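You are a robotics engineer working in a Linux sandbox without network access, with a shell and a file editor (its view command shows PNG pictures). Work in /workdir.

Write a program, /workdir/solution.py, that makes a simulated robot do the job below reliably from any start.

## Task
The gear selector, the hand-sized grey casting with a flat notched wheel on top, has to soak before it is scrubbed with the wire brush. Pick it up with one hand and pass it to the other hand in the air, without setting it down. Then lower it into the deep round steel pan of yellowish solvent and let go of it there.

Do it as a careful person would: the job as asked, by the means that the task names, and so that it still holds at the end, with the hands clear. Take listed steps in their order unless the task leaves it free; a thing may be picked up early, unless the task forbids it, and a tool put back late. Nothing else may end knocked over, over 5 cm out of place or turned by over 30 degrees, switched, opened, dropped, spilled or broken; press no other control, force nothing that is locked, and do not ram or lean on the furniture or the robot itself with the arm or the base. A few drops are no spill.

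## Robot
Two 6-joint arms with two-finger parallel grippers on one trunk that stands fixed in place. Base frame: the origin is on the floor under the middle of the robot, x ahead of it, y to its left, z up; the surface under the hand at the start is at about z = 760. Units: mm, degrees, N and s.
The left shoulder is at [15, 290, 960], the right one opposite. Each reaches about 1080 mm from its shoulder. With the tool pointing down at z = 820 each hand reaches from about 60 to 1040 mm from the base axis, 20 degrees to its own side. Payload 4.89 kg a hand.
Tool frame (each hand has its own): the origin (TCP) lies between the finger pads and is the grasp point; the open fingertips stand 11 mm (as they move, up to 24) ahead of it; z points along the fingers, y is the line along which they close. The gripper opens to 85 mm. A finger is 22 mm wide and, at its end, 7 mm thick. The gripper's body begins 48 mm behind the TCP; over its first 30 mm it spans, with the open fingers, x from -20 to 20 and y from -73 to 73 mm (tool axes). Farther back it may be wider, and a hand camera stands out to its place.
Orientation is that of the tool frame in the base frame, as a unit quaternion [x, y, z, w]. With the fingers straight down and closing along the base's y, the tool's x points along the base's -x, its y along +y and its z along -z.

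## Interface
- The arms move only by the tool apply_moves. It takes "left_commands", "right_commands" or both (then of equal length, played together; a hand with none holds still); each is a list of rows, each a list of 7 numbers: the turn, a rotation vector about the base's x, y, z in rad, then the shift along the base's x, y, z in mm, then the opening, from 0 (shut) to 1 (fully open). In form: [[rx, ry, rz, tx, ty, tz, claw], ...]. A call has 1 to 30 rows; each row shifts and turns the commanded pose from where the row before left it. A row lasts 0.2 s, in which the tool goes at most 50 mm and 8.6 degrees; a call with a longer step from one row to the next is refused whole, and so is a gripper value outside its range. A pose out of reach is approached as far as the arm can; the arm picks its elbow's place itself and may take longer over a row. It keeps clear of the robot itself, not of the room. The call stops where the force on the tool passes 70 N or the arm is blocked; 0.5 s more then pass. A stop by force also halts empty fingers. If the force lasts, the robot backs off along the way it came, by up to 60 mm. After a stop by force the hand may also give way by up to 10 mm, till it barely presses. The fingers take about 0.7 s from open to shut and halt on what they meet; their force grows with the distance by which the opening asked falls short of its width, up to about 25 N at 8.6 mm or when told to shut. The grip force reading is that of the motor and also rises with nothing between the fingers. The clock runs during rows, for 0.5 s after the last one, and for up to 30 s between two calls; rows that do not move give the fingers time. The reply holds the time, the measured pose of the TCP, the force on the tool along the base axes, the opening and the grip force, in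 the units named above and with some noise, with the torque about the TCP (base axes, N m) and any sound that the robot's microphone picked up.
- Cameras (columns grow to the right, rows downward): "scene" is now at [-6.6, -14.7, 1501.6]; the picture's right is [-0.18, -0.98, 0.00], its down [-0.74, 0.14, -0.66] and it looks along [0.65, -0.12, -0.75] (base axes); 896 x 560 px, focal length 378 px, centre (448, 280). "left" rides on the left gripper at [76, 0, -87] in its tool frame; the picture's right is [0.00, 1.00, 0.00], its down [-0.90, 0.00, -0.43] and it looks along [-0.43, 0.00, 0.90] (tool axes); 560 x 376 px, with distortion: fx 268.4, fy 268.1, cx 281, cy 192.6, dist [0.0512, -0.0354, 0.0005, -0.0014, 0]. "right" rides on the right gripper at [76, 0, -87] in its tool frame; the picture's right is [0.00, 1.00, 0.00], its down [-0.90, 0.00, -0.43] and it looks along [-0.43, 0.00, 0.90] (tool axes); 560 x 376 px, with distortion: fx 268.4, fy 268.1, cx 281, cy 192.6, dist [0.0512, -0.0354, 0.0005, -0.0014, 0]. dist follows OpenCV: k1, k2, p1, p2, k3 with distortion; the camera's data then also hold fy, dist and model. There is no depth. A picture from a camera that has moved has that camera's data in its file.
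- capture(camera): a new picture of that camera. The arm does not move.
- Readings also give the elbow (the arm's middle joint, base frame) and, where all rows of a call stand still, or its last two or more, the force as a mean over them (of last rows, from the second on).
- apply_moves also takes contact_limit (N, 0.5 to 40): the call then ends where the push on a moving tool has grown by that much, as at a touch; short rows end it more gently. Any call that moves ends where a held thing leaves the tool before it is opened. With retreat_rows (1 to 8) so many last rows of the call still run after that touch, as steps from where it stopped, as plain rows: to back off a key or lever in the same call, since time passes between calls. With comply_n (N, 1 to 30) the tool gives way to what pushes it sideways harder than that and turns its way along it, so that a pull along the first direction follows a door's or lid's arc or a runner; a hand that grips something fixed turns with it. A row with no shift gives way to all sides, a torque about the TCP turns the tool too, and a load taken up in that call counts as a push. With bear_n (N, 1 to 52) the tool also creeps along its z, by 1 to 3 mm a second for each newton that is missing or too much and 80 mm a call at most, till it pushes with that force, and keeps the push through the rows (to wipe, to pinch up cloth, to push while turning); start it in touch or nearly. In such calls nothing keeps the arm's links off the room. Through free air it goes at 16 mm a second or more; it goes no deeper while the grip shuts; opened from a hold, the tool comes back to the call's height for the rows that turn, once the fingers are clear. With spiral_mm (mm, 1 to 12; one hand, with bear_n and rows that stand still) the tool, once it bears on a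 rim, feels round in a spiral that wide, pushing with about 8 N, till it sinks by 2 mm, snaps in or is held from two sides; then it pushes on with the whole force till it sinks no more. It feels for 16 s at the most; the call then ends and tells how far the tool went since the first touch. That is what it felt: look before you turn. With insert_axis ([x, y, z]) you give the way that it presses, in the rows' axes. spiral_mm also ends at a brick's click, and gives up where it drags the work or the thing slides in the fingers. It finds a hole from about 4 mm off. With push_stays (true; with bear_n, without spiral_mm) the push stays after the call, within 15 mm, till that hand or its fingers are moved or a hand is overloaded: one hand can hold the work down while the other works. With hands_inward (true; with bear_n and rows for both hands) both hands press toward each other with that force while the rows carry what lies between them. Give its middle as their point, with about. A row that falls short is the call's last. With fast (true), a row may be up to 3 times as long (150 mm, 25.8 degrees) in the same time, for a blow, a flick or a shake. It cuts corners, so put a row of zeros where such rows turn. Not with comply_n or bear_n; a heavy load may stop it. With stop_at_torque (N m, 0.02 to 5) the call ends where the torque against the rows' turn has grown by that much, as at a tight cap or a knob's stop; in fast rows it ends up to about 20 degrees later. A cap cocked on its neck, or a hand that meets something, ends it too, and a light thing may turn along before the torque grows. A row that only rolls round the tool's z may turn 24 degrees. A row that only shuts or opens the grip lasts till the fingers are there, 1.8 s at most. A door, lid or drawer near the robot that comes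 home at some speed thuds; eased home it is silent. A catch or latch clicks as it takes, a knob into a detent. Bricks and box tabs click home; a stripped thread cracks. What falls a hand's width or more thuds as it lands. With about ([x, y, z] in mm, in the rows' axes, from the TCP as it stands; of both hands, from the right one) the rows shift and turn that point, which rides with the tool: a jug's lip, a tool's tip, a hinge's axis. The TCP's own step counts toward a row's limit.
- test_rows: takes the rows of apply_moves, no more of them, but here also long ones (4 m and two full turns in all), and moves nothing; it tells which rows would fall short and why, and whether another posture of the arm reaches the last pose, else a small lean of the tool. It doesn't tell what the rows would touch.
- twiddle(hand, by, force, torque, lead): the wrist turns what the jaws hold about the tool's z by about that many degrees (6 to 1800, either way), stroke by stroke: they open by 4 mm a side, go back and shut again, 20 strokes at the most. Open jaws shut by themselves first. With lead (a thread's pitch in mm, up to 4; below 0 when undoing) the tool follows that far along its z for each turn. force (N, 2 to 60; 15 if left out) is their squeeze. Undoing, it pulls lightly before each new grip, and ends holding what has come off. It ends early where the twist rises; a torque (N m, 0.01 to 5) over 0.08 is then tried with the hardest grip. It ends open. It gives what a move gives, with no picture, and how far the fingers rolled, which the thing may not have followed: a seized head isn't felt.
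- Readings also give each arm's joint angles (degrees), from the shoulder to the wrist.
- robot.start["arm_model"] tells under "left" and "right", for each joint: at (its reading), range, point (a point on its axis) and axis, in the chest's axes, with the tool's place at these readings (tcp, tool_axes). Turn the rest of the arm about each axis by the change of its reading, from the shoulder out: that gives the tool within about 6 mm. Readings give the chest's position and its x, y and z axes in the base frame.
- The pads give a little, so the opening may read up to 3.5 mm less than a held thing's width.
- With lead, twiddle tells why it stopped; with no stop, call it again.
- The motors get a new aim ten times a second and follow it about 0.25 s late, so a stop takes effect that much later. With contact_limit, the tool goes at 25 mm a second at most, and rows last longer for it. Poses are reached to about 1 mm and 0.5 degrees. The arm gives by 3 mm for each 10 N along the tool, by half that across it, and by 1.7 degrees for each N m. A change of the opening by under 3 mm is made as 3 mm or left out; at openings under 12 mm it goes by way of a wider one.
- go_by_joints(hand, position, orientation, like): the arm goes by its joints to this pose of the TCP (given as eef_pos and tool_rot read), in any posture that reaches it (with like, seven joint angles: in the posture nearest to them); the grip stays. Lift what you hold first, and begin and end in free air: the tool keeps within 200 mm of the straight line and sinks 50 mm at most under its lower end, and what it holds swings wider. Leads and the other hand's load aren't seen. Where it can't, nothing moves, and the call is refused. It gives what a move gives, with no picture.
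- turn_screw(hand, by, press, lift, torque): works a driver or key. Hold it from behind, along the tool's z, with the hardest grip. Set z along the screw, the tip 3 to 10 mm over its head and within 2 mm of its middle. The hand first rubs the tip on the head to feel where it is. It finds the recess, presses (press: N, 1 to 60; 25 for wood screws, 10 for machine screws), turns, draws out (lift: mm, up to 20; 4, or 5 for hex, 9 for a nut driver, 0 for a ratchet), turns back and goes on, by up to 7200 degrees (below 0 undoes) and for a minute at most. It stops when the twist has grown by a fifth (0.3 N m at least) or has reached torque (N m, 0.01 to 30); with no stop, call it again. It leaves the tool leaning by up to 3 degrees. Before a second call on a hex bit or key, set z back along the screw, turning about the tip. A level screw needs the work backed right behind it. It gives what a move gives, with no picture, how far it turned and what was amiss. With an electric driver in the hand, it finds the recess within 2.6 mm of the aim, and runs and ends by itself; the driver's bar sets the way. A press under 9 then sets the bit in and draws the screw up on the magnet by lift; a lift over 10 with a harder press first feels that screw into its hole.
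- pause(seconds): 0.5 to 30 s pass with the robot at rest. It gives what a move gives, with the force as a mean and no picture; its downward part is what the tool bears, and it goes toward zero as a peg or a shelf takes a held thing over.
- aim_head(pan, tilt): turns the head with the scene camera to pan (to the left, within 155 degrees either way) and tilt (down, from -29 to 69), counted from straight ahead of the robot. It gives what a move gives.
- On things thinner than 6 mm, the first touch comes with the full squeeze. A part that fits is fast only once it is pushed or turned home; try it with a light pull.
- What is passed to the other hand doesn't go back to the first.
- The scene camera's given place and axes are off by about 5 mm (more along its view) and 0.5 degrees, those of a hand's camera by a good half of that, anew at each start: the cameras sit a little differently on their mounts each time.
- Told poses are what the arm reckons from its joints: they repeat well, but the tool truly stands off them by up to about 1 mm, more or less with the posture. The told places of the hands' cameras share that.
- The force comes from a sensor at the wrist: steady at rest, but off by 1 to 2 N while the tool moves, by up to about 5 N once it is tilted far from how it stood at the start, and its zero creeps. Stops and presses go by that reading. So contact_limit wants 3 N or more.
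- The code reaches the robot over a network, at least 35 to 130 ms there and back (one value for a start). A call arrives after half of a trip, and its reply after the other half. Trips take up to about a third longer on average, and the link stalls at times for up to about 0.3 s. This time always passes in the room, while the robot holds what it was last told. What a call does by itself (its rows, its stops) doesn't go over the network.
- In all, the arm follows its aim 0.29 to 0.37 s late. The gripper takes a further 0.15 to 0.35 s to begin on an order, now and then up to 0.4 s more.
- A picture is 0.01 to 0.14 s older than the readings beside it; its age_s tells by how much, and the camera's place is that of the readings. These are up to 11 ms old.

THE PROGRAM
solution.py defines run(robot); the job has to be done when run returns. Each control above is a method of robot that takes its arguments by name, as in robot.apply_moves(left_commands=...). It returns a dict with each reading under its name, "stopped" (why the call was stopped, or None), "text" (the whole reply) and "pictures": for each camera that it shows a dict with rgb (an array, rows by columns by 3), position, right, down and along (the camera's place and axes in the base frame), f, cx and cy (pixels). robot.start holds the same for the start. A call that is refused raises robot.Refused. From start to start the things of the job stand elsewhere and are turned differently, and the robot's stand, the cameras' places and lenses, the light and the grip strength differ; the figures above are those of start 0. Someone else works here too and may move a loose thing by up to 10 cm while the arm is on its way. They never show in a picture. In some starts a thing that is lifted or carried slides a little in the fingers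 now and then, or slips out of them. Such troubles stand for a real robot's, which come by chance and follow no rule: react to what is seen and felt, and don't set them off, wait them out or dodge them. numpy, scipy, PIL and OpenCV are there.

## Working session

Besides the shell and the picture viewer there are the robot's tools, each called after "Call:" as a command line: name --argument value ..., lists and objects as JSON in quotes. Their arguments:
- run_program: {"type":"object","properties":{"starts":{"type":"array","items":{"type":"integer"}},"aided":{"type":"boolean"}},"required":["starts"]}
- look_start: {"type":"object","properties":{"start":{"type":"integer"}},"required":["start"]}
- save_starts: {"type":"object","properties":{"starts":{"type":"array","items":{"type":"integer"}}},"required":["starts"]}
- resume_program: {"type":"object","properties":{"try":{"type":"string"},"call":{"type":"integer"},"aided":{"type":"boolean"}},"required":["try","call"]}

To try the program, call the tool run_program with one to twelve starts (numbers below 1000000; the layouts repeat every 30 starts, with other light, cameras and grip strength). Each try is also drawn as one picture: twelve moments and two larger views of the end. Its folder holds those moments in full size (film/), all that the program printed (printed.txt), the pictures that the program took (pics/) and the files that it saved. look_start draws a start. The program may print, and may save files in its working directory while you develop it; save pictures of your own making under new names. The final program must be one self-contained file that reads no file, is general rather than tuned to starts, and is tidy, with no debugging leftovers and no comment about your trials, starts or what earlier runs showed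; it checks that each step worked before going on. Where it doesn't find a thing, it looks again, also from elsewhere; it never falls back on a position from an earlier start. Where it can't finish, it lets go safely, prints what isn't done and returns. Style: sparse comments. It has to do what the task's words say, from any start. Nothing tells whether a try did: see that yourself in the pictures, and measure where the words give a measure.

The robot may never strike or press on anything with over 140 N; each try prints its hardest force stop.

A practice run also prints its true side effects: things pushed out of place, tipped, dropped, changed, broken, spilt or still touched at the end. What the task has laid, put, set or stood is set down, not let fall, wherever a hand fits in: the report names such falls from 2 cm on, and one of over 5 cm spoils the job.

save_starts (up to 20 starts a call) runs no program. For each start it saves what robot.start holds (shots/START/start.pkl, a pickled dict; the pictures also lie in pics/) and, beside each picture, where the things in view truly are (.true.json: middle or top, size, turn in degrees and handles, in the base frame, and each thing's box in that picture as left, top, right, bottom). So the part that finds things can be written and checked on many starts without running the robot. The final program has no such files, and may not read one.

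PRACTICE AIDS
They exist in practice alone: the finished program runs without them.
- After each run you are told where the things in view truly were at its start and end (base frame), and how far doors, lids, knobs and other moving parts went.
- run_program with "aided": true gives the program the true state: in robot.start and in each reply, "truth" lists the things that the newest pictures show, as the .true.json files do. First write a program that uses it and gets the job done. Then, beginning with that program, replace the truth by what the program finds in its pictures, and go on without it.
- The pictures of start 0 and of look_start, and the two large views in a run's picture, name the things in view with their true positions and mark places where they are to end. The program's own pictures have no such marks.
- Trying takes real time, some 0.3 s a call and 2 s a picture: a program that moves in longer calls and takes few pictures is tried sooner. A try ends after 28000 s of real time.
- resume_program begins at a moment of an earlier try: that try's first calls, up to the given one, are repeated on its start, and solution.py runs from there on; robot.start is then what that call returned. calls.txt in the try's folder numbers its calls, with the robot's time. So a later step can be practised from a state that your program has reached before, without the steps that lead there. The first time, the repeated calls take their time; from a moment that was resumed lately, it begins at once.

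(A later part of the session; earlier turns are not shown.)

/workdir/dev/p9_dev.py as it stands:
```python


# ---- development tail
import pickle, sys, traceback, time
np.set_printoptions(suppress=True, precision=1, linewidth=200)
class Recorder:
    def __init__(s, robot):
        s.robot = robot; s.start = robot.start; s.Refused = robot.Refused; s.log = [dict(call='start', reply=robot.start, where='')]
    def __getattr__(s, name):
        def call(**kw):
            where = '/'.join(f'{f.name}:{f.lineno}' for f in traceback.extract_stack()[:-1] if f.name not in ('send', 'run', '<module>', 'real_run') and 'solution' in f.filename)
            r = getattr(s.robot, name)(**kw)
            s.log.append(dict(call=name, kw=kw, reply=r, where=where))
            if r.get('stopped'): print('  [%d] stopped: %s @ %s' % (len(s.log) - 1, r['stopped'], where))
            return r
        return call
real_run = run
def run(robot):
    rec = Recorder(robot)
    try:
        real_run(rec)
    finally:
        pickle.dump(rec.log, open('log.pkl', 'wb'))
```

```bash
cd /workdir && wc -l dev/p*.py && cat build.sh && cat dev/p5_job.py
```

```text
   62 dev/p1_geometry.py
  494 dev/p2_vision.py
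  130 dev/p3_grips.py
  199 dev/p4_arms.py
  424 dev/p5_job.py
   23 dev/p9_dev.py
   17 dev/pic.py
  136 dev/proto.py
 1485 total
#!/bin/bash
cd /workdir
cat dev/p1_*.py dev/p2_*.py dev/p3_*.py dev/p4_*.py dev/p5_*.py > dev/vis.py
if [ "$1" = final ]; then cp dev/vis.py solution.py; else cat dev/vis.py dev/p9_dev.py > solution.py; fi
python -c "import ast;ast.parse(open('solution.py').read())" && wc -l solution.py


# ---------------------------------------------------------------- plans

CARRY = PAN_RIM + 25
HIGH = BENCH + 320
PASS_SLOPE = 38.0
RELEASE_SLOPES = (43.0, 58.0, 70.0)
RUN_IN = 32.0
OPEN_BENCH = np.array([580, 0, BENCH])


def back(pose, distance):
    return pose @ shift(-distance * Z)


def withdrawn(pose, distance=60.0):
    return shift(0.2 * distance * Z) @ back(pose, distance)


def apart(a, b):
    return float(np.hypot(a[0] - b[0], a[1] - b[1]))


def at_height(tool, grip, lowest):
    """The tool pose, raised or lowered till the lowest point of the held selector is at this height."""
    return shift((lowest - carry(tool @ inv(grip), SELECTOR)[:, 2].min()) * Z) @ tool


def sloping(flat, up, slope):
    """The selector's attitude in which the hand of a flat grip points down a slope toward x."""
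    return turn(Y, slope) @ np.array([approach(flat), np.cross(up, approach(flat)), up])


def strain(angles):
    """How far a posture is from an easy one."""
    return np.inf if angles is None else float(np.sum(((angles[2:] - (95, 90, 90, 0)) / (50, 80, 35, 200)) ** 2))


def untried(tool, tried):
    return all(distance > 20 or angle > 30 for distance, angle in (gap(tool, other) for other in tried))


def plan_pick(arm, part, pan, passing, tried):
    """A grip in reach and clear of the pan, with the camera high and on the robot's side; or None."""
    outward, floor = unit(part[:3, 3] * (1, 1, 0)), carry(part, SELECTOR)[:, 2].min()
    for grip in first_grips(part):
        options = []
        for way in both_ways(grip):
            tool = part @ way
            if arm.reaches(tool, back(tool, 45), shift(25 * Z) @ tool) and abs(arm.joints(tool)[5]) < 162 \
                    and untried(tool, tried):
                skin = np.vstack([carry(back(tool, d), hand_skin(ajar(grip))) for d in (0, 30, 60)])
                camera = carry(tool, (102, 0, -85)) - tool[:3, 3]
                if skin[:, 2].min() > floor + 6 and wall_room(skin, pan[None, :2], abs)[0] > 10:
                    options.append((2 * max(camera @ outward - 40, 0) + 3 * max(70 - camera[2], 0)
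                                    + 0.2 * abs(arm.joints(tool)[5]), way))
        if options and own_room(grip) > 2:
            way = min(options, key=lambda option: option[0])[1]
            if not passing or any(room > 4 for room, _ in second_grips(way)):
                return way
    return None


def beside_pan(part, pan):
    return PAN_RADIUS < apart(middle_of(part), pan) < PAN_RADIUS + 90


def plan_nudge(arm, part, pan, tried):
    """Where shut fingers begin and end a push away from the pan, or else toward the open bench; or None."""
    middle, points, options = middle_of(part), carry(part, SELECTOR), []
    aim, length = (middle - pan, 70) if beside_pan(part, pan) else (OPEN_BENCH - middle, 130)
    for slant, spin, lean in itertools.product(range(-90, 91, 10), (-90, 90), (0, 15, 30)):
        way = heading(bearing(aim) + slant)
        rot = turn(np.cross(Z, arm.inward(part)), lean) @ turn(Z, bearing(way) + spin) @ DOWN
        tool = frame(rot, (*middle[:2], BENCH + 45))
        start = next(pose for pose in (shift(-d * way) @ tool for d in itertools.count(40, 5))
                     if min(clearance(back(pose, d), 0, points) for d in (0, 15, 30)) > 10)
        end, goal = shift(length * way) @ start, middle + length * way
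        skin = np.vstack([carry(pose, hand_skin(0)) for pose in np.linspace(start, end, 5)])
        if arm.reaches(start, end, back(start, 130), back(end, 70)) and wall_room(skin, pan[None, :2], abs)[0] > 14 \
                and apart(goal, pan) > min(apart(middle, pan), PAN_RADIUS + 90) and untried(start, tried):
            cost = abs(slant) + lean + 0.3 * apart(goal, OPEN_BENCH) + 10 * strain(arm.joints(start))
            options.append((cost, start, end))
    return min(options, key=lambda option: option[0])[1:] if options else None


def plan_pass(giver, taker, pan):
    """The selector's pose for the pass, beside the pan, and the second hand's grip."""
    here, options = giver.load[:3, 3], []
    for room, grip in second_grips(giver.grip)[:4]:
        flat, other, hand = (grip, giver.grip, taker) if kind(grip) == 'flat' else (giver.grip, grip, giver)
        tilted = sloping(flat, -approach(other), PASS_SLOPE)
        for x, y in itertools.product((480, 540, 600, 660), range(-350, 351, 50)):
            nearest = min(apart(p, pan) for p in np.linspace(here[:2], (x, y), 20))
            detour = (apart((x, y), pan) + apart((x, y), here) + 8 * max(PAN_RADIUS + 80 - nearest, 0)) / 200
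            for direction in -hand.arm.sign * np.arange(20, 111, 15) if apart((x, y), pan) > 250 else ():
                part = resting(turn(Z, direction) @ tilted, np.array([x, y, 0]), CARRY)
                cost = strain(giver.arm.joints(part @ giver.grip)) + strain(taker.arm.joints(part @ grip))
                options.append((cost + detour + abs(x - OPEN_BENCH[0]) / 60 - room, part, grip))
    for cost, part, grip in sorted(options, key=lambda option: option[0]):
        giving, taking = part @ giver.grip, part @ grip
        if cost < np.inf and taker.arm.reaches(back(taking, 160)) and giver.arm.reaches(back(giving, 120)):
            links = np.vstack([taker.arm.spine(back(taking, d)) for d in (0, 160)])
            if cdist(links, giver.arm.spine(giving)).min() > 165 and links[:, 2].min() > PAN_RIM + 70:
                return part, grip
    raise Trouble('the hands find no way to meet')


def fit_in_pan(grip, slope):
    """A tool pose that rests the selector in a pan at the origin, with most room from its wall; and that room."""
    lay = sloping(grip, Z, slope) if kind(grip) == 'flat' else levelled(np.eye(3), RESTS[int(kind(grip) == 'foot')])
    tool, skin = at_height(frame(lay) @ grip, grip, PAN_FLOOR), hand_skin(OPEN)
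    points = np.vstack([carry(withdrawn(tool, d), skin) for d in range(0, 61, 15)])
    points = np.vstack([carry(tool @ inv(grip), SELECTOR), points])
    middles = np.array(list(itertools.product(range(-48, 49, 3), repeat=2)), float)
    rooms = wall_room(points[points[:, 2] < PAN_RIM + 25][::2], middles)
    return shift((*-middles[np.argmax(rooms)], 0)) @ tool, rooms.max()


def plan_release(hand, place, floor, least_room):
    """The tool pose from which the selector is eased onto the floor at a place, as upright as a pan allows."""
    for slope in RELEASE_SLOPES:
        tool, room = fit_in_pan(hand.grip, slope)
        if room > least_room:
            break
    options = []
    for direction in range(0, 360, 15):
        ready = frame(turn(Z, direction), (place[0], place[1], floor - PAN_FLOOR)) @ back(tool, RUN_IN)
        above = at_height(ready, hand.grip, CARRY + 40)
        cost = sum(strain(hand.arm.joints(pose)) for pose in (above, back(ready, -RUN_IN)))
        options.append((cost + gap(ready, hand.pose)[1] / 60, ready, above))
    for cost, ready, above in sorted(options, key=lambda option: option[0]):
        if cost < np.inf and hand.arm.way(hand.pose, above):
            return ready
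    raise Trouble(f'the {hand.name} hand cannot reach where the selector is to go')


# ---------------------------------------------------------------- the job

OVERLOOKS = list(itertools.product((780, 620, 460), (150, -150, 450, -450)))


class Job:
    def __init__(self, robot):
        self.body = Body(robot)
        self.hands = self.body.hands
        self.pan = None
        self.last_seen = None
        self.free_place = None
        self.carrier = None
        self.passed = False
        self.lowered = False
        self.least_room = 3.0
        self.tried = []
        self.vain_searches = 0

    def floor_at(self, place):
        return PAN_FLOOR if apart(place, self.pan) < PAN_RADIUS - 20 else BENCH

    def hands_for(self, place):
        """The hands by their nearness to a place, favouring the one that had the selector last."""
        return sorted(self.hands, key=lambda hand: apart(hand.arm.base, place) - 400 * (hand is self.carrier))

    def other(self, hand):
        return self.hands[hand is self.hands[0]]

    def rise(self, hand):
        if hand.pose[2, 3] < HIGH - 60:
            hand.go(hand.arm.within_reach(shift((HIGH - 50 - hand.pose[2, 3]) * Z) @ hand.pose), touch=15.0)

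    def park(self, hand):
        """Take an empty hand up and aside."""
        if gap(hand.pose, hand.park)[0] > 10:
            self.rise(hand)
            hand.go(hand.park)
        hand.set_opening(OPEN)

    def overlook(self, place, height=HIGH):
        """A view from above a place, by a hand that gets there, with the other one out of the way."""
        above = frame(turn(Y, 8) @ DOWN, (*np.clip(place[:2], (400, -450), (800, 450)), height))
        hand = min(self.hands_for(place), key=lambda hand: gap(hand.arm.within_reach(above), above)[0] // 60)
        self.park(self.other(hand))
        self.rise(hand)
        hand.set_opening(OPEN)
        hand.go(hand.arm.within_reach(above))
        return hand.masked(hand.view())

    def find_pan(self):
        for hand in self.hands:
            self.park(hand)
        self.body.do('aim_head', pan=0, tilt=50)
        guess = pan_in(View(self.body.picture('scene')), (650, 0), 600)
        for place in ([] if guess is None else [guess + 50 * X]) + OVERLOOKS:
            self.pan = pan_in(self.overlook(place), place, 300)
            if self.pan is not None:
                return
        self.vain_searches += 1
        raise Trouble('the pan is not to be seen')

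    def find_selector(self):
        last = self.last_seen
        for place in OVERLOOKS if last is None else sorted([last] + OVERLOOKS, key=lambda place: apart(place, last)):
            view = self.overlook(np.add(place, 75 * self.vain_searches))
            near = view.pose[:3, 3] + 125 * X
            part = standing_in(view, near, 330, self.floor_at)
            if part is None:
                part = lying_in(without_wall(view, self.pan), near, 250, self.floor_at)
                if part is not None:
                    view = self.overlook(middle_of(part), HIGH - 45)
                    part = lying_in(without_wall(view, self.pan), middle_of(part), 50, self.floor_at, [part])
            if part is not None:
                self.last_seen = middle_of(part)
                return part
        self.vain_searches += 1
        raise Trouble('the selector is not seen anywhere')

    def look_again(self, hand, part):
        """The selector's pose from a nearer view, or None if it is no longer there."""
        view = hand.view()
        seen = standing_in(view, part[:3, 3], 130, self.floor_at) if part[2, 2] > 0.99 else None
        if seen is None:
            seen, match = fit_edges(without_wall(hand.masked(view), self.pan), part, self.floor_at(part[:3, 3]), 3, 0.6)
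            seen = seen if match > 0.85 else None
        return seen if seen is not None and max(gap(seen, part)) < 12 else None

    def choose_grip(self, part):
        """Once passed, the selector is held by the second hand alone."""
        hands = self.hands_for(middle_of(part))
        for passing, hand in [(False, self.carrier)] if self.passed else itertools.product((True, False), hands):
            grip = plan_pick(hand.arm, part, self.pan, passing, self.tried)
            if grip is not None:
                self.tried.append(part @ grip)
                return hand, grip
        if not self.nudge(part):
            self.tried = []
        raise Trouble('the selector could not be taken where it lay')

    def nudge(self, part):
        """Push the selector, with shut fingers, to where it can be taken. False if there is no way left."""
        for hand in self.hands_for(middle_of(part)):
            push = plan_nudge(hand.arm, part, self.pan, self.tried)
            if push is not None:
                start, end = push
                self.tried += both_ways(start)
                self.park(self.other(hand))
                hand.set_opening(0.0)
                hand.go(hand.arm.within_reach(shift((HIGH - 30 - start[2, 3]) * Z) @ start))
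                hand.go(back(start, 130), touch=7.0)
                hand.go(start, touch=5.0)
                hand.feel(end, 9.0)
                hand.go(shift(10 * unit((start - end)[:3, 3])) @ hand.pose, touch=9.0)
                self.last_seen = middle_of(part) + (hand.pose - start)[:3, 3]
                return True
        return False

    def reach_for(self, hand, grip, part):
        """Bring an open hand to its grip, looking again on the way. False if the selector has gone."""
        above = hand.arm.within_reach(back(part @ grip, 130))
        step = (HIGH - 30 - above[2, 3]) * Z - 50 * unit(part[:3, 3] * (1, 1, 0))
        hand.go(hand.arm.within_reach(shift(step) @ above))
        for distance in (130, 45):
            hand.go(hand.arm.within_reach(back(part @ grip, distance), 0), touch=7.0)
            if kind(grip) == 'rim' or distance > 100:
                part = self.look_again(hand, part)
            if part is None:
                return False
        hand.go(hand.arm.within_reach(part @ grip, 0), touch=4.0)
        return True

    def pick(self, part):
        hand, grip = self.choose_grip(part)
        self.park(self.other(hand))
        hand.set_opening(ajar(grip))
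        if not self.reach_for(hand, grip, part):
            raise Trouble('the selector is no longer where it was')
        if not hand.seize(grip):
            raise Trouble('the jaws missed the selector')
        self.carrier, self.free_place, self.tried = hand, middle_of(hand.load), []
        away = 25 * unit((self.free_place - self.pan) * (1, 1, 0)) * beside_pan(hand.load, self.pan)
        hand.go(hand.arm.within_reach(shift(25 * Z + away) @ hand.pose, 0), step=8)
        if kind(grip) == 'rim' and not self.check_grip(hand, hand):
            raise Trouble('the wheel is not seen between the fingers')

    def bring_in(self, hand):
        """Raise the selector above the pan's rim, drawing it toward the robot and out of the clutter."""
        here, step = middle_of(hand.load), np.zeros(3)
        while np.linalg.norm(step) < 200 and apart(here + step, (0, 0)) > 740 and apart(here + step, self.pan) > 250:
            step -= 10 * unit(here * (1, 1, 0))
        hand.go(hand.arm.within_reach(at_height(shift(step) @ hand.pose, hand.grip, CARRY)), touch=10.0)
        self.free_place = middle_of(hand.load)

    @staticmethod
    def check_grip(hand, watcher):
        """Measure how the selector now sits in a hand, if the watcher's camera faces its wheel."""
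        part = held_in(watcher.view(), hand.load) if watcher.pose[:3, 2] @ hand.load[:3, 2] < -0.5 else None
        if part is not None:
            hand.grip = inv(part) @ hand.pose
        return part is not None

    def present(self, giver, taker):
        """Carry the selector level to where the hands meet and tilt it there. Gives the taker's grip."""
        part, grip = plan_pass(giver, taker, self.pan)
        level = resting(levelled(part[:3, :3], -approach(giver.grip)), middle_of(part), CARRY) @ giver.grip
        if giver.arm.way(giver.pose, level):
            giver.go(level)
        giver.go(part @ giver.grip)
        self.free_place = middle_of(part)
        return grip

    def hand_over(self, giver, taker):
        grip = self.present(giver, taker)
        taker.set_opening(ajar(grip))
        taker.go(taker.arm.within_reach(shift(60 * Z) @ back(giver.load @ grip, 160)))
        taker.go(back(giver.load @ grip, 90))
        for _ in range(3):
            self.check_grip(giver, taker if kind(grip) == 'rim' else giver)
            grip = next((other for _, other in second_grips(giver.grip) if gap(other, grip)[1] < 30), None)
            if grip is None:
                raise Trouble('there is no room for the second hand')
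            taker.go(back(giver.load @ grip, 55), touch=6.0)
            if taker.feel(giver.load @ grip, 4.0) and taker.seize(grip):
                break
            taker.set_opening(ajar(grip))
            taker.go(back(taker.pose, 80), touch=12.0)
        else:
            raise Trouble('the second hand gets no hold')
        self.carrier, self.passed = taker, True
        giver.set_opening(ajar(giver.grip))
        giver.go(back(giver.pose, 45), touch=8.0)
        self.check_grip(taker, giver)
        giver.go(back(giver.pose, 75))
        self.park(giver)

    def hover(self, hand):
        """Carry the selector over the pan and see that this is still there. Gives the pose to lower it to."""
        for lift in (40, 110, 110, 200, 110, 110):
            ready = plan_release(hand, self.pan, PAN_FLOOR, self.least_room)
            hand.go(hand.arm.within_reach(at_height(ready, hand.grip, CARRY + lift)))
            seen = pan_in(hand.masked(hand.view()), self.pan, 130, 0.3)
            if seen is not None and apart(seen, self.pan) < 11:
                return ready
            seen = pan_in(View(self.body.picture('scene')), self.pan, 150) if seen is None else seen
            self.pan = self.pan if seen is None else seen
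        raise Trouble('the pan is no longer to be seen')

    def lower(self, hand, ready):
        """The last part runs along the fingers, so a slide in them only makes the selector touch down sooner."""
        if not hand.feel(ready, 5.0) or hand.feel(back(ready, -RUN_IN - 16), 3.0, step=4):
            self.least_room += 10
            hand.go(hand.arm.within_reach(at_height(hand.pose, hand.grip, CARRY)), touch=15.0)
            raise Trouble('the selector did not come to rest on the bottom')
        self.last_seen = middle_of(hand.load)

    @staticmethod
    def let_go(hand):
        touch, grip = hand.pose, hand.grip
        if kind(grip) == 'flat':
            # It leans on the lower finger, which eases it down onto its foot.
            hand.set_opening(grip_width(grip) + 8)
            hand.feel(shift(-14 * Z) @ touch, 8.0)
            hand.set_opening(OPEN)
            hand.go(shift(-2 * Z) @ touch, touch=12.0)
        else:
            hand.set_opening(ajar(grip))
        hand.go(withdrawn(hand.pose), touch=12.0)

    def check_pan(self):
        view = self.overlook(self.pan + 30 * X, HIGH - 40)
        seen = pan_in(view, self.pan, 130)
        self.pan = self.pan if seen is None else seen
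        if covered_share(view, self.pan) < 0.1:
            self.lowered = False
            raise Trouble('the selector is not seen in the pan')
        for hand in self.hands:
            self.park(hand)

    def attempt(self):
        if self.pan is None:
            self.find_pan()
        if not self.lowered:
            if not any(hand.holds for hand in self.hands):
                self.pick(self.find_selector())
            if carry(self.carrier.load, SELECTOR)[:, 2].min() < PAN_RIM + 10:
                self.bring_in(self.carrier)
            if not self.passed:
                self.hand_over(self.carrier, self.other(self.carrier))
            self.lower(self.carrier, self.hover(self.carrier))
            self.lowered = True
            self.let_go(self.carrier)
        self.check_pan()

    def recover(self, for_good):
        """Draw the empty hands back. Put the selector on the bench if it is not passed yet, or for good."""
        for hand in sorted(self.hands, key=lambda hand: hand.holds):
            if hand.holds and (for_good or not self.passed):
                ready = plan_release(hand, self.free_place, self.floor_at(self.free_place), 0)
                hand.go(at_height(ready, hand.grip, CARRY), touch=12.0)
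                self.lower(hand, ready)
                self.let_go(hand)
            elif not hand.holds and hand.pose[2, 3] < HIGH - 60:
                hand.set_opening(min(max(hand.opening, hand.read('width') + 15), OPEN))
                hand.feel(hand.arm.within_reach(back(hand.pose, 70)), 15.0)
            if not hand.holds and (for_good or self.other(hand).holds):
                self.park(hand)

    def run(self, tries=20):
        for count in range(tries + 2):
            giving_up = count >= tries or self.vain_searches > 1
            try:
                if count:
                    self.recover(giving_up)
                if giving_up:
                    break
                return self.attempt()
            except Trouble as trouble:
                print('Trouble:', trouble)
                self.last_seen = trouble.place if isinstance(trouble, Dropped) else self.last_seen
        steps = ['passing the selector', 'lowering it into the pan', 'getting the hands clear of it']
        print('Not done:', ', '.join(steps[self.passed + self.lowered:]))


def run(robot):
    Job(robot).run()
```

```bash
cd /workdir && cat dev/p3_grips.py dev/p4_arms.py
```

```text
# ---------------------------------------------------------------- grips
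# A grip is a tool pose in the selector's frame.

OPEN = 85.0
SQUEEZE = 11.0
BELOW_WHEEL = np.vstack([points for name, points in WALLS.items() if 'wheel' not in name])


def hand_links(width):
    """A hand as bars in the tool's y-z plane: two ends, a radius, and the reach along x."""
    pad = width / 2
    y, z = pad + 7.5, np.sqrt(57.5 ** 2 - (pad - 5.7) ** 2) - 77.5
    finger = np.array([(pad + 4, z + 40.5, pad + 4, z + 11, 4, -11, 11),
                       (pad + 7, z + 28, pad + 10, z + 6, 5, -10, 10),
                       (y, z, y + 18, z - 6.5, 6, -13.5, 13.5),
                       (y, z, 13.2, -77.5, 6, -19.5, 19.5),
                       (y + 18, z - 6.5, 62, z - 54, 6, -13.5, 13.5),
                       (30, -83.5, 62, z - 54, 6, -13.5, 13.5)])
    body = [(-14, -65, 14, -65, 10, -20, 20), (-35, -88, 35, -88, 18, -30, 30), (0, -120, 0, -200, 38, -38, 38),
            (-3, -103, 3, -103, 18, 40, 102), (0, -88, 0, -115, 12, -58, -36)]
    return np.vstack([finger, finger * (-1, 1, -1, 1, 1, 1, 1), body])


def hand_skin(width):
    points = []
    for y0, z0, y1, z1, radius, x0, x1 in hand_links(width):
        spine = np.linspace((y0, z0), (y1, z1), int(np.hypot(y1 - y0, z1 - z0) / 10) + 2)
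        round_it = radius * heading(np.arange(0, 360, 60.0 if radius < 8 else 30.0))[:, :2]
        points += [(x, *(p + q)) for x in np.linspace(x0, x1, 3) for p in spine for q in round_it]
    return np.array(points)


def clearance(tool, width, points):
    """The least distance from a hand at this pose to the points."""
    links, p = hand_links(width), carry(inv(tool), points)
    bar, offset = links[:, 2:4] - links[:, :2], p[:, None, 1:] - links[:, :2]
    share = np.clip(np.sum(offset * bar, -1) / np.sum(bar * bar, -1), 0, 1)
    round_it = np.linalg.norm(offset - share[..., None] * bar, axis=-1) - links[:, 4]
    beside = np.maximum(links[:, 5] - p[:, :1], p[:, :1] - links[:, 6])
    outside = np.hypot(np.maximum(round_it, 0), np.maximum(beside, 0))
    return float(np.min(outside + np.minimum(np.maximum(round_it, beside), 0)))


def wall_room(points, middles, side=np.positive):
    """The least distance from the points to the wall of a pan, for each of these middles; outside counts below 0."""
    radius = np.linalg.norm(points[:, :2] - middles[:, None], axis=-1)
    wall = np.interp(points[:, 2], (PAN_FLOOR, PAN_RIM), (104, 113))
    above = np.maximum(points[:, 2] - PAN_RIM, 0)
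    return np.where(above > 0, np.hypot(wall - radius, above), side(wall - radius)).min(1)


def kind(grip):
    """'flat' is on the wheel's top and the foot's sole, 'rim' on the wheel's rim, 'foot' on the foot's walls."""
    return 'flat' if abs(grip[2, 1]) > 0.7 else 'rim' if grip[2, 3] > MIDDLE[2] else 'foot'


def grip_width(grip):
    return {'flat': WHEEL_TOP, 'rim': 2 * WHEEL_RADIUS, 'foot': FOOT_BACK - FOOT_FRONT}[kind(grip)]


def ajar(grip):
    return min(grip_width(grip) + 15, OPEN)


def approach(grip):
    """The way along which a grip comes to the selector, its lean left out."""
    return {'flat': unit(grip[:3, 2] * (1, 1, 0)), 'rim': -Z, 'foot': Z}[kind(grip)]


def both_ways(grip):
    return grip, grip @ frame(turn(Z, 180))


def own_room(grip):
    """The room between a hand and the selector, apart from where the pads are meant to touch."""
    if kind(grip) == 'rim':
        return clearance(grip, grip_width(grip), BELOW_WHEEL) + 2
    return min(clearance(grip, width, SELECTOR) for width in (grip_width(grip) + 10, ajar(grip))) - 1


def rim_grips(leans, sides):
    """Upright ones first, and those that leave the back of the foot to the second hand."""
    options = [(abs(lean + 8) + 2 * abs(side) + 0.8 * min(abs(across - 65), 15 + abs(across - 100)), across, lean, side)
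               for across, lean, side in itertools.product(range(60, 116, 5), leans, sides)]
    for _, across, lean, side in sorted(options):
        rot = turn(Z, across - 90) @ turn(Y, -lean) @ turn(X, side) @ DOWN
        depth = 3.5 - abs(lean) / 8 - abs(side) / 3
        yield frame(rot, 50 * Z + depth * rot[:, 2])


def foot_grips():
    for lean, offset in itertools.product(range(-35, 36, 5), (0, 7)):
        yield 5, frame(turn(Y, lean), (offset, (FOOT_FRONT + FOOT_BACK) / 2, -1 - abs(lean) / 10))


def flat_grips(sides, radius):
    """Those whose upper finger passes the fittings, each with its room there."""
    fittings = np.vstack([WALLS[name] for name in ('clamp', 'lever', 'cable block')])
    for side, offset in itertools.product(sides, (0, -4.5, 4.5, -9, 9)):
        out = heading(float(side))
        grip = frame(np.column_stack([np.cross(out, Z), Z, -out]), MIDDLE + radius * out + offset * np.cross(Z, out))
        room = clearance(grip, WHEEL_TOP + 2, fittings[fittings[:, 2] > WHEEL_TOP])
        if room > 2:
            yield room - 0.1 * abs(offset), grip


def first_grips(part):
    """Grips that take the selector off the bench, the best first."""
    if part[2, 2] > 0.7:
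        return rim_grips(range(-50, 51, 5), range(-10, 11, 5))
    grips = [*foot_grips(), *flat_grips(range(0, 360, 5), 22)]
    grips = [(np.degrees(np.arccos(-0.999 * part[2, :3] @ grip[:3, 2])) - 5 * min(room, 5), grip)
             for room, grip in grips]
    return [grip for cost, grip in sorted(grips, key=lambda option: option[0]) if cost < 25]


def second_grips(first):
    """Grips for the second hand, each with its room beside the first, the roomiest first. One of the two is flat."""
    skin = carry(first, np.vstack([hand_skin(grip_width(first)), hand_skin(ajar(first))]))
    skin = skin[np.linalg.norm(skin - MIDDLE, axis=1) < 190]
    if kind(first) == 'flat':
        grips = [(own_room(grip), grip) for grip in rim_grips((-20, -10, 0, 10), (0,))]
    else:
        grips = [(room, grip) for room, grip in flat_grips((*range(65, 121, 5), *range(225, 251, 5)), 28)
                 if abs(grip[:3, 2] @ first[:3, 1]) < 0.87]
    grips = [(min(room, *(clearance(way, width, skin) for width in (grip_width(way), ajar(way)))), way)
             for room, grip in grips for way in both_ways(grip)]
    return sorted((option for option in grips if option[0] > 1.5), key=lambda option: -option[0])


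# ---------------------------------------------------------------- arms

class Trouble(Exception):
    """A step did not work out."""


class Dropped(Trouble):
    """The selector has left the fingers."""

    def __init__(self, text, place):
        super().__init__(text)
        self.place = place


class Arm:
    """Joint angles for a tool pose, in the posture that the arm starts in."""

    def __init__(self, model, chest, sign):
        joints = [0, 1, 3, 4, 5, 6]
        points, axes = np.array(model['point'])[joints] + chest, np.array(model['axis'])[joints]
        wrist = points[5] + axes[5] * ((points[4] - points[5]) @ axes[5])
        self.sign, self.base = sign, points[0]
        self.upper, self.fore = (np.linalg.norm(np.cross(points[k + 1] - points[k], axes[1])) for k in (1, 2))
        self.side = (wrist - self.base) @ axes[1]
        self.wrist = np.linalg.norm(wrist - points[4])
        self.tool = np.linalg.norm(np.array(model['tcp']) + chest - wrist)
        self.range = np.array(model['range'], float)[joints]

    def joints(self, pose):
        """None where the pose is out of reach, or near a limit or a singular posture."""
        x, y, z = pose[:3, :3].T
        wrist = pose[:3, 3] - self.tool * z - self.base
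        out = np.hypot(*wrist[:2])
        if out < abs(self.side) + 90:
            return None
        swing = bearing(wrist) - np.degrees(np.arcsin(self.side / out))
        ahead, across = heading(swing), heading(swing + 90)
        link = unit(np.cross(z, across))
        end = wrist - self.wrist * link
        length = np.hypot(end @ ahead, end[2])
        if abs(z @ across) > 0.88 or not 200 < length < self.upper + self.fore - 4:
            return None
        elbow = np.arccos((length ** 2 - self.upper ** 2 - self.fore ** 2) / (2 * self.upper * self.fore))
        shoulder = np.arctan2(end @ ahead, end[2]) - np.arctan2(self.fore * np.sin(elbow),
                                                                self.upper + self.fore * np.cos(elbow))
        angles = np.degrees([-self.sign * np.radians(swing), shoulder, elbow,
                             shoulder + elbow + np.arctan2(link[2], link @ ahead),
                             np.arccos(-self.sign * (z @ across)), self.sign * np.arctan2(-y @ link, -x @ link)])
        inside = np.all((angles > self.range[:, 0] + 4) & (angles < self.range[:, 1] - 4))
        return angles if inside else None

    def spine(self, pose):
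        """Points along the middle of the links, from the shoulder to the gripper's body."""
        swing, shoulder, bend = self.joints(pose)[:3]
        rot = turn(Z, -self.sign * swing)
        elbow = self.base + self.upper * rot @ turn(Y, shoulder) @ Z
        end, aside = elbow + self.fore * rot @ turn(Y, shoulder + bend) @ Z, self.side * rot @ Y
        corners = [self.base + aside, elbow + aside, elbow, end, end + aside,
                   *carry(pose, [-self.tool * Z, -150 * Z])]
        return np.vstack([np.linspace(a, b, 9) for a, b in zip(corners, corners[1:])])

    def reaches(self, *poses):
        return all(self.joints(pose) is not None for pose in poses)

    def inward(self, pose):
        return unit((self.base - pose[:3, 3]) * (1, 1, 0))

    def within_reach(self, pose, margin=20.0):
        """The pose, drawn toward the shoulder as far as need be."""
        poses = (shift(d * self.inward(pose)) @ pose for d in range(0, 400, 5))
        return next((p for p in poses if self.reaches(p, shift(-margin * self.inward(pose)) @ p)), pose)

    def way(self, start, goal, step=45.0, angle=8.0):
        """Poses along a line, eased in and out. It bows inward, or turns the long way round, if it must."""
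        change = goal[:3, :3] @ start[:3, :3].T
        quat = Rotation.from_matrix(change).as_quat()
        short = (2 * bearing((quat[3], quat[2])) + 180) % 360 - 180
        tilt = np.degrees(Rotation.from_matrix(turn(Z, -short) @ change).as_rotvec())
        spins = (short, short - np.copysign(360, short)) if start[2, 3] > PAN_RIM + 50 else (short,)
        for spin, bow in itertools.product(spins, (0, 0.3, 0.6, 1)):
            rows = max(gap(start, goal)[0] / step, np.hypot(spin, np.linalg.norm(tilt)) / angle)
            sag = 4 * bow * min(8 * rows, 120) * self.inward(start)
            times = np.linspace(0, 1, int((1.5 + bow) * rows) + 3)
            poses = [frame(turn(Z, spin * t) @ turn(tilt, t) @ start[:3, :3],
                           start[:3, 3] + t * (goal[:3, 3] - start[:3, 3]) + t * (1 - t) * sag)
                     for t in times ** 2 * (3 - 2 * times)]
            angles = [self.joints(pose) for pose in poses]
            first = next((k for k, a in enumerate(angles[:4]) if a is not None), 0)
            if all(a is not None for a in angles[first:]) and np.all(abs(np.diff(angles[first:], axis=0)) < 40):
                return poses
        return None


class Hand:
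    """One arm with its gripper and camera. While it holds the selector, grip is its pose in that one's frame."""

    def __init__(self, body, name):
        self.body, self.name = body, name
        self.arm = Arm(body.readings['arm_model'][name], np.array(body.readings['chest position']),
                       1 if name == 'left' else -1)
        self.opening = OPEN
        self.grip = None
        self.mount, self.mount_share = None, 0.6
        self.park = frame(DOWN, (380, 620 * self.arm.sign, 1100))

    def read(self, what):
        return np.array(self.body.readings[f'{self.name}_{what}'], float)

    @property
    def pose(self):
        return frame(Rotation.from_quat(self.read('tool_rot')).as_matrix(), self.read('eef_pos'))

    @property
    def holds(self):
        return self.grip is not None

    @property
    def load(self):
        return self.pose @ inv(self.grip)

    def send(self, rows, **options):
        rows = [[*map(float, row), self.opening / OPEN] for row in rows]
        return self.body.do('apply_moves', **{f'{self.name}_commands': rows}, **options)

    def feel(self, goal, touch, step=45.0):
        """Move along a straight line. False if it ends at a touch of that many newtons."""
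        poses = self.arm.way(self.pose, goal, *((min(step, 30.0), 6.0) if self.holds else (step, 8.0)))
        if poses is None:
            raise Trouble(f'the {self.name} arm has no way to {np.round(goal[:3, 3])}')
        rows = [[*Rotation.from_matrix(b[:3, :3] @ a[:3, :3].T).as_rotvec(), *(b[:3, 3] - a[:3, 3])]
                for a, b in zip(poses, poses[1:])]
        for first in range(0, len(rows), 30):
            if self.send(rows[first:first + 30], **({'contact_limit': touch} if touch else {})):
                return False
        distance, angle = gap(self.pose, goal)
        if distance > 8 or angle > 4:
            raise Trouble(f'the {self.name} arm fell short of {np.round(goal[:3, 3])}')
        return True

    def go(self, goal, touch=None, step=45.0):
        if not self.feel(goal, touch, step):
            raise Trouble(f'the {self.name} hand met something on its way to {np.round(goal[:3, 3])}')

    def set_opening(self, width):
        self.grip = None
        if width != self.opening:
            self.opening = width
            self.send([np.zeros(6)])

    def seize(self, grip):
        """Shut firmly, but only a little past the grip's width. True if the jaws halt there."""
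        self.set_opening(grip_width(grip) - SQUEEZE)
        if abs(self.read('width') - grip_width(grip) + 0.5) < 3.5:
            self.grip = grip
        return self.holds

    def view(self, picture=None):
        picture = picture or self.body.picture(self.name)
        if self.mount_share < 0.85 and self.read('width') > OPEN - 0.5:
            mount, share = find_mount(View(picture), self.pose)
            if share > self.mount_share:
                self.mount, self.mount_share = mount, share
        return View(picture, self.mount)

    def masked(self, view):
        """The view with the fingers and what they hold left out."""
        skin = hand_skin(min(self.read('width'), OPEN))
        for side in (-1, 1):
            view.hide(carry(self.pose, skin[(side * skin[:, 1] > 20) & (skin[:, 2] > -70)]))
        if self.holds:
            view.hide(carry(self.load, 1.1 * SELECTOR - 3 * Z))
        return view


class Body:
    """The robot's controls, with the newest readings and a watch on what the hands hold."""

    def __init__(self, robot):
        self.robot, self.readings = robot, dict(robot.start)
        self.hands = [Hand(self, name) for name in ('left', 'right')]
        for hand in self.hands:
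            hand.view(robot.start['pictures'][hand.name])

    def do(self, control, **arguments):
        try:
            self.readings.update(getattr(self.robot, control)(**arguments))
        except self.robot.Refused as refusal:
            raise Trouble(f'{control} was refused: {refusal}')
        stopped = self.readings['stopped']
        for hand in self.hands:
            if hand.holds and ('left the tool' in (stopped or '') or hand.read('width') < hand.opening + 4):
                place, hand.grip = hand.load[:3, 3], None
                raise Dropped(f'the selector slipped out of the {hand.name} hand', place)
        return stopped

    def picture(self, camera):
        return self.robot.capture(camera=camera)['pictures'][camera]
```

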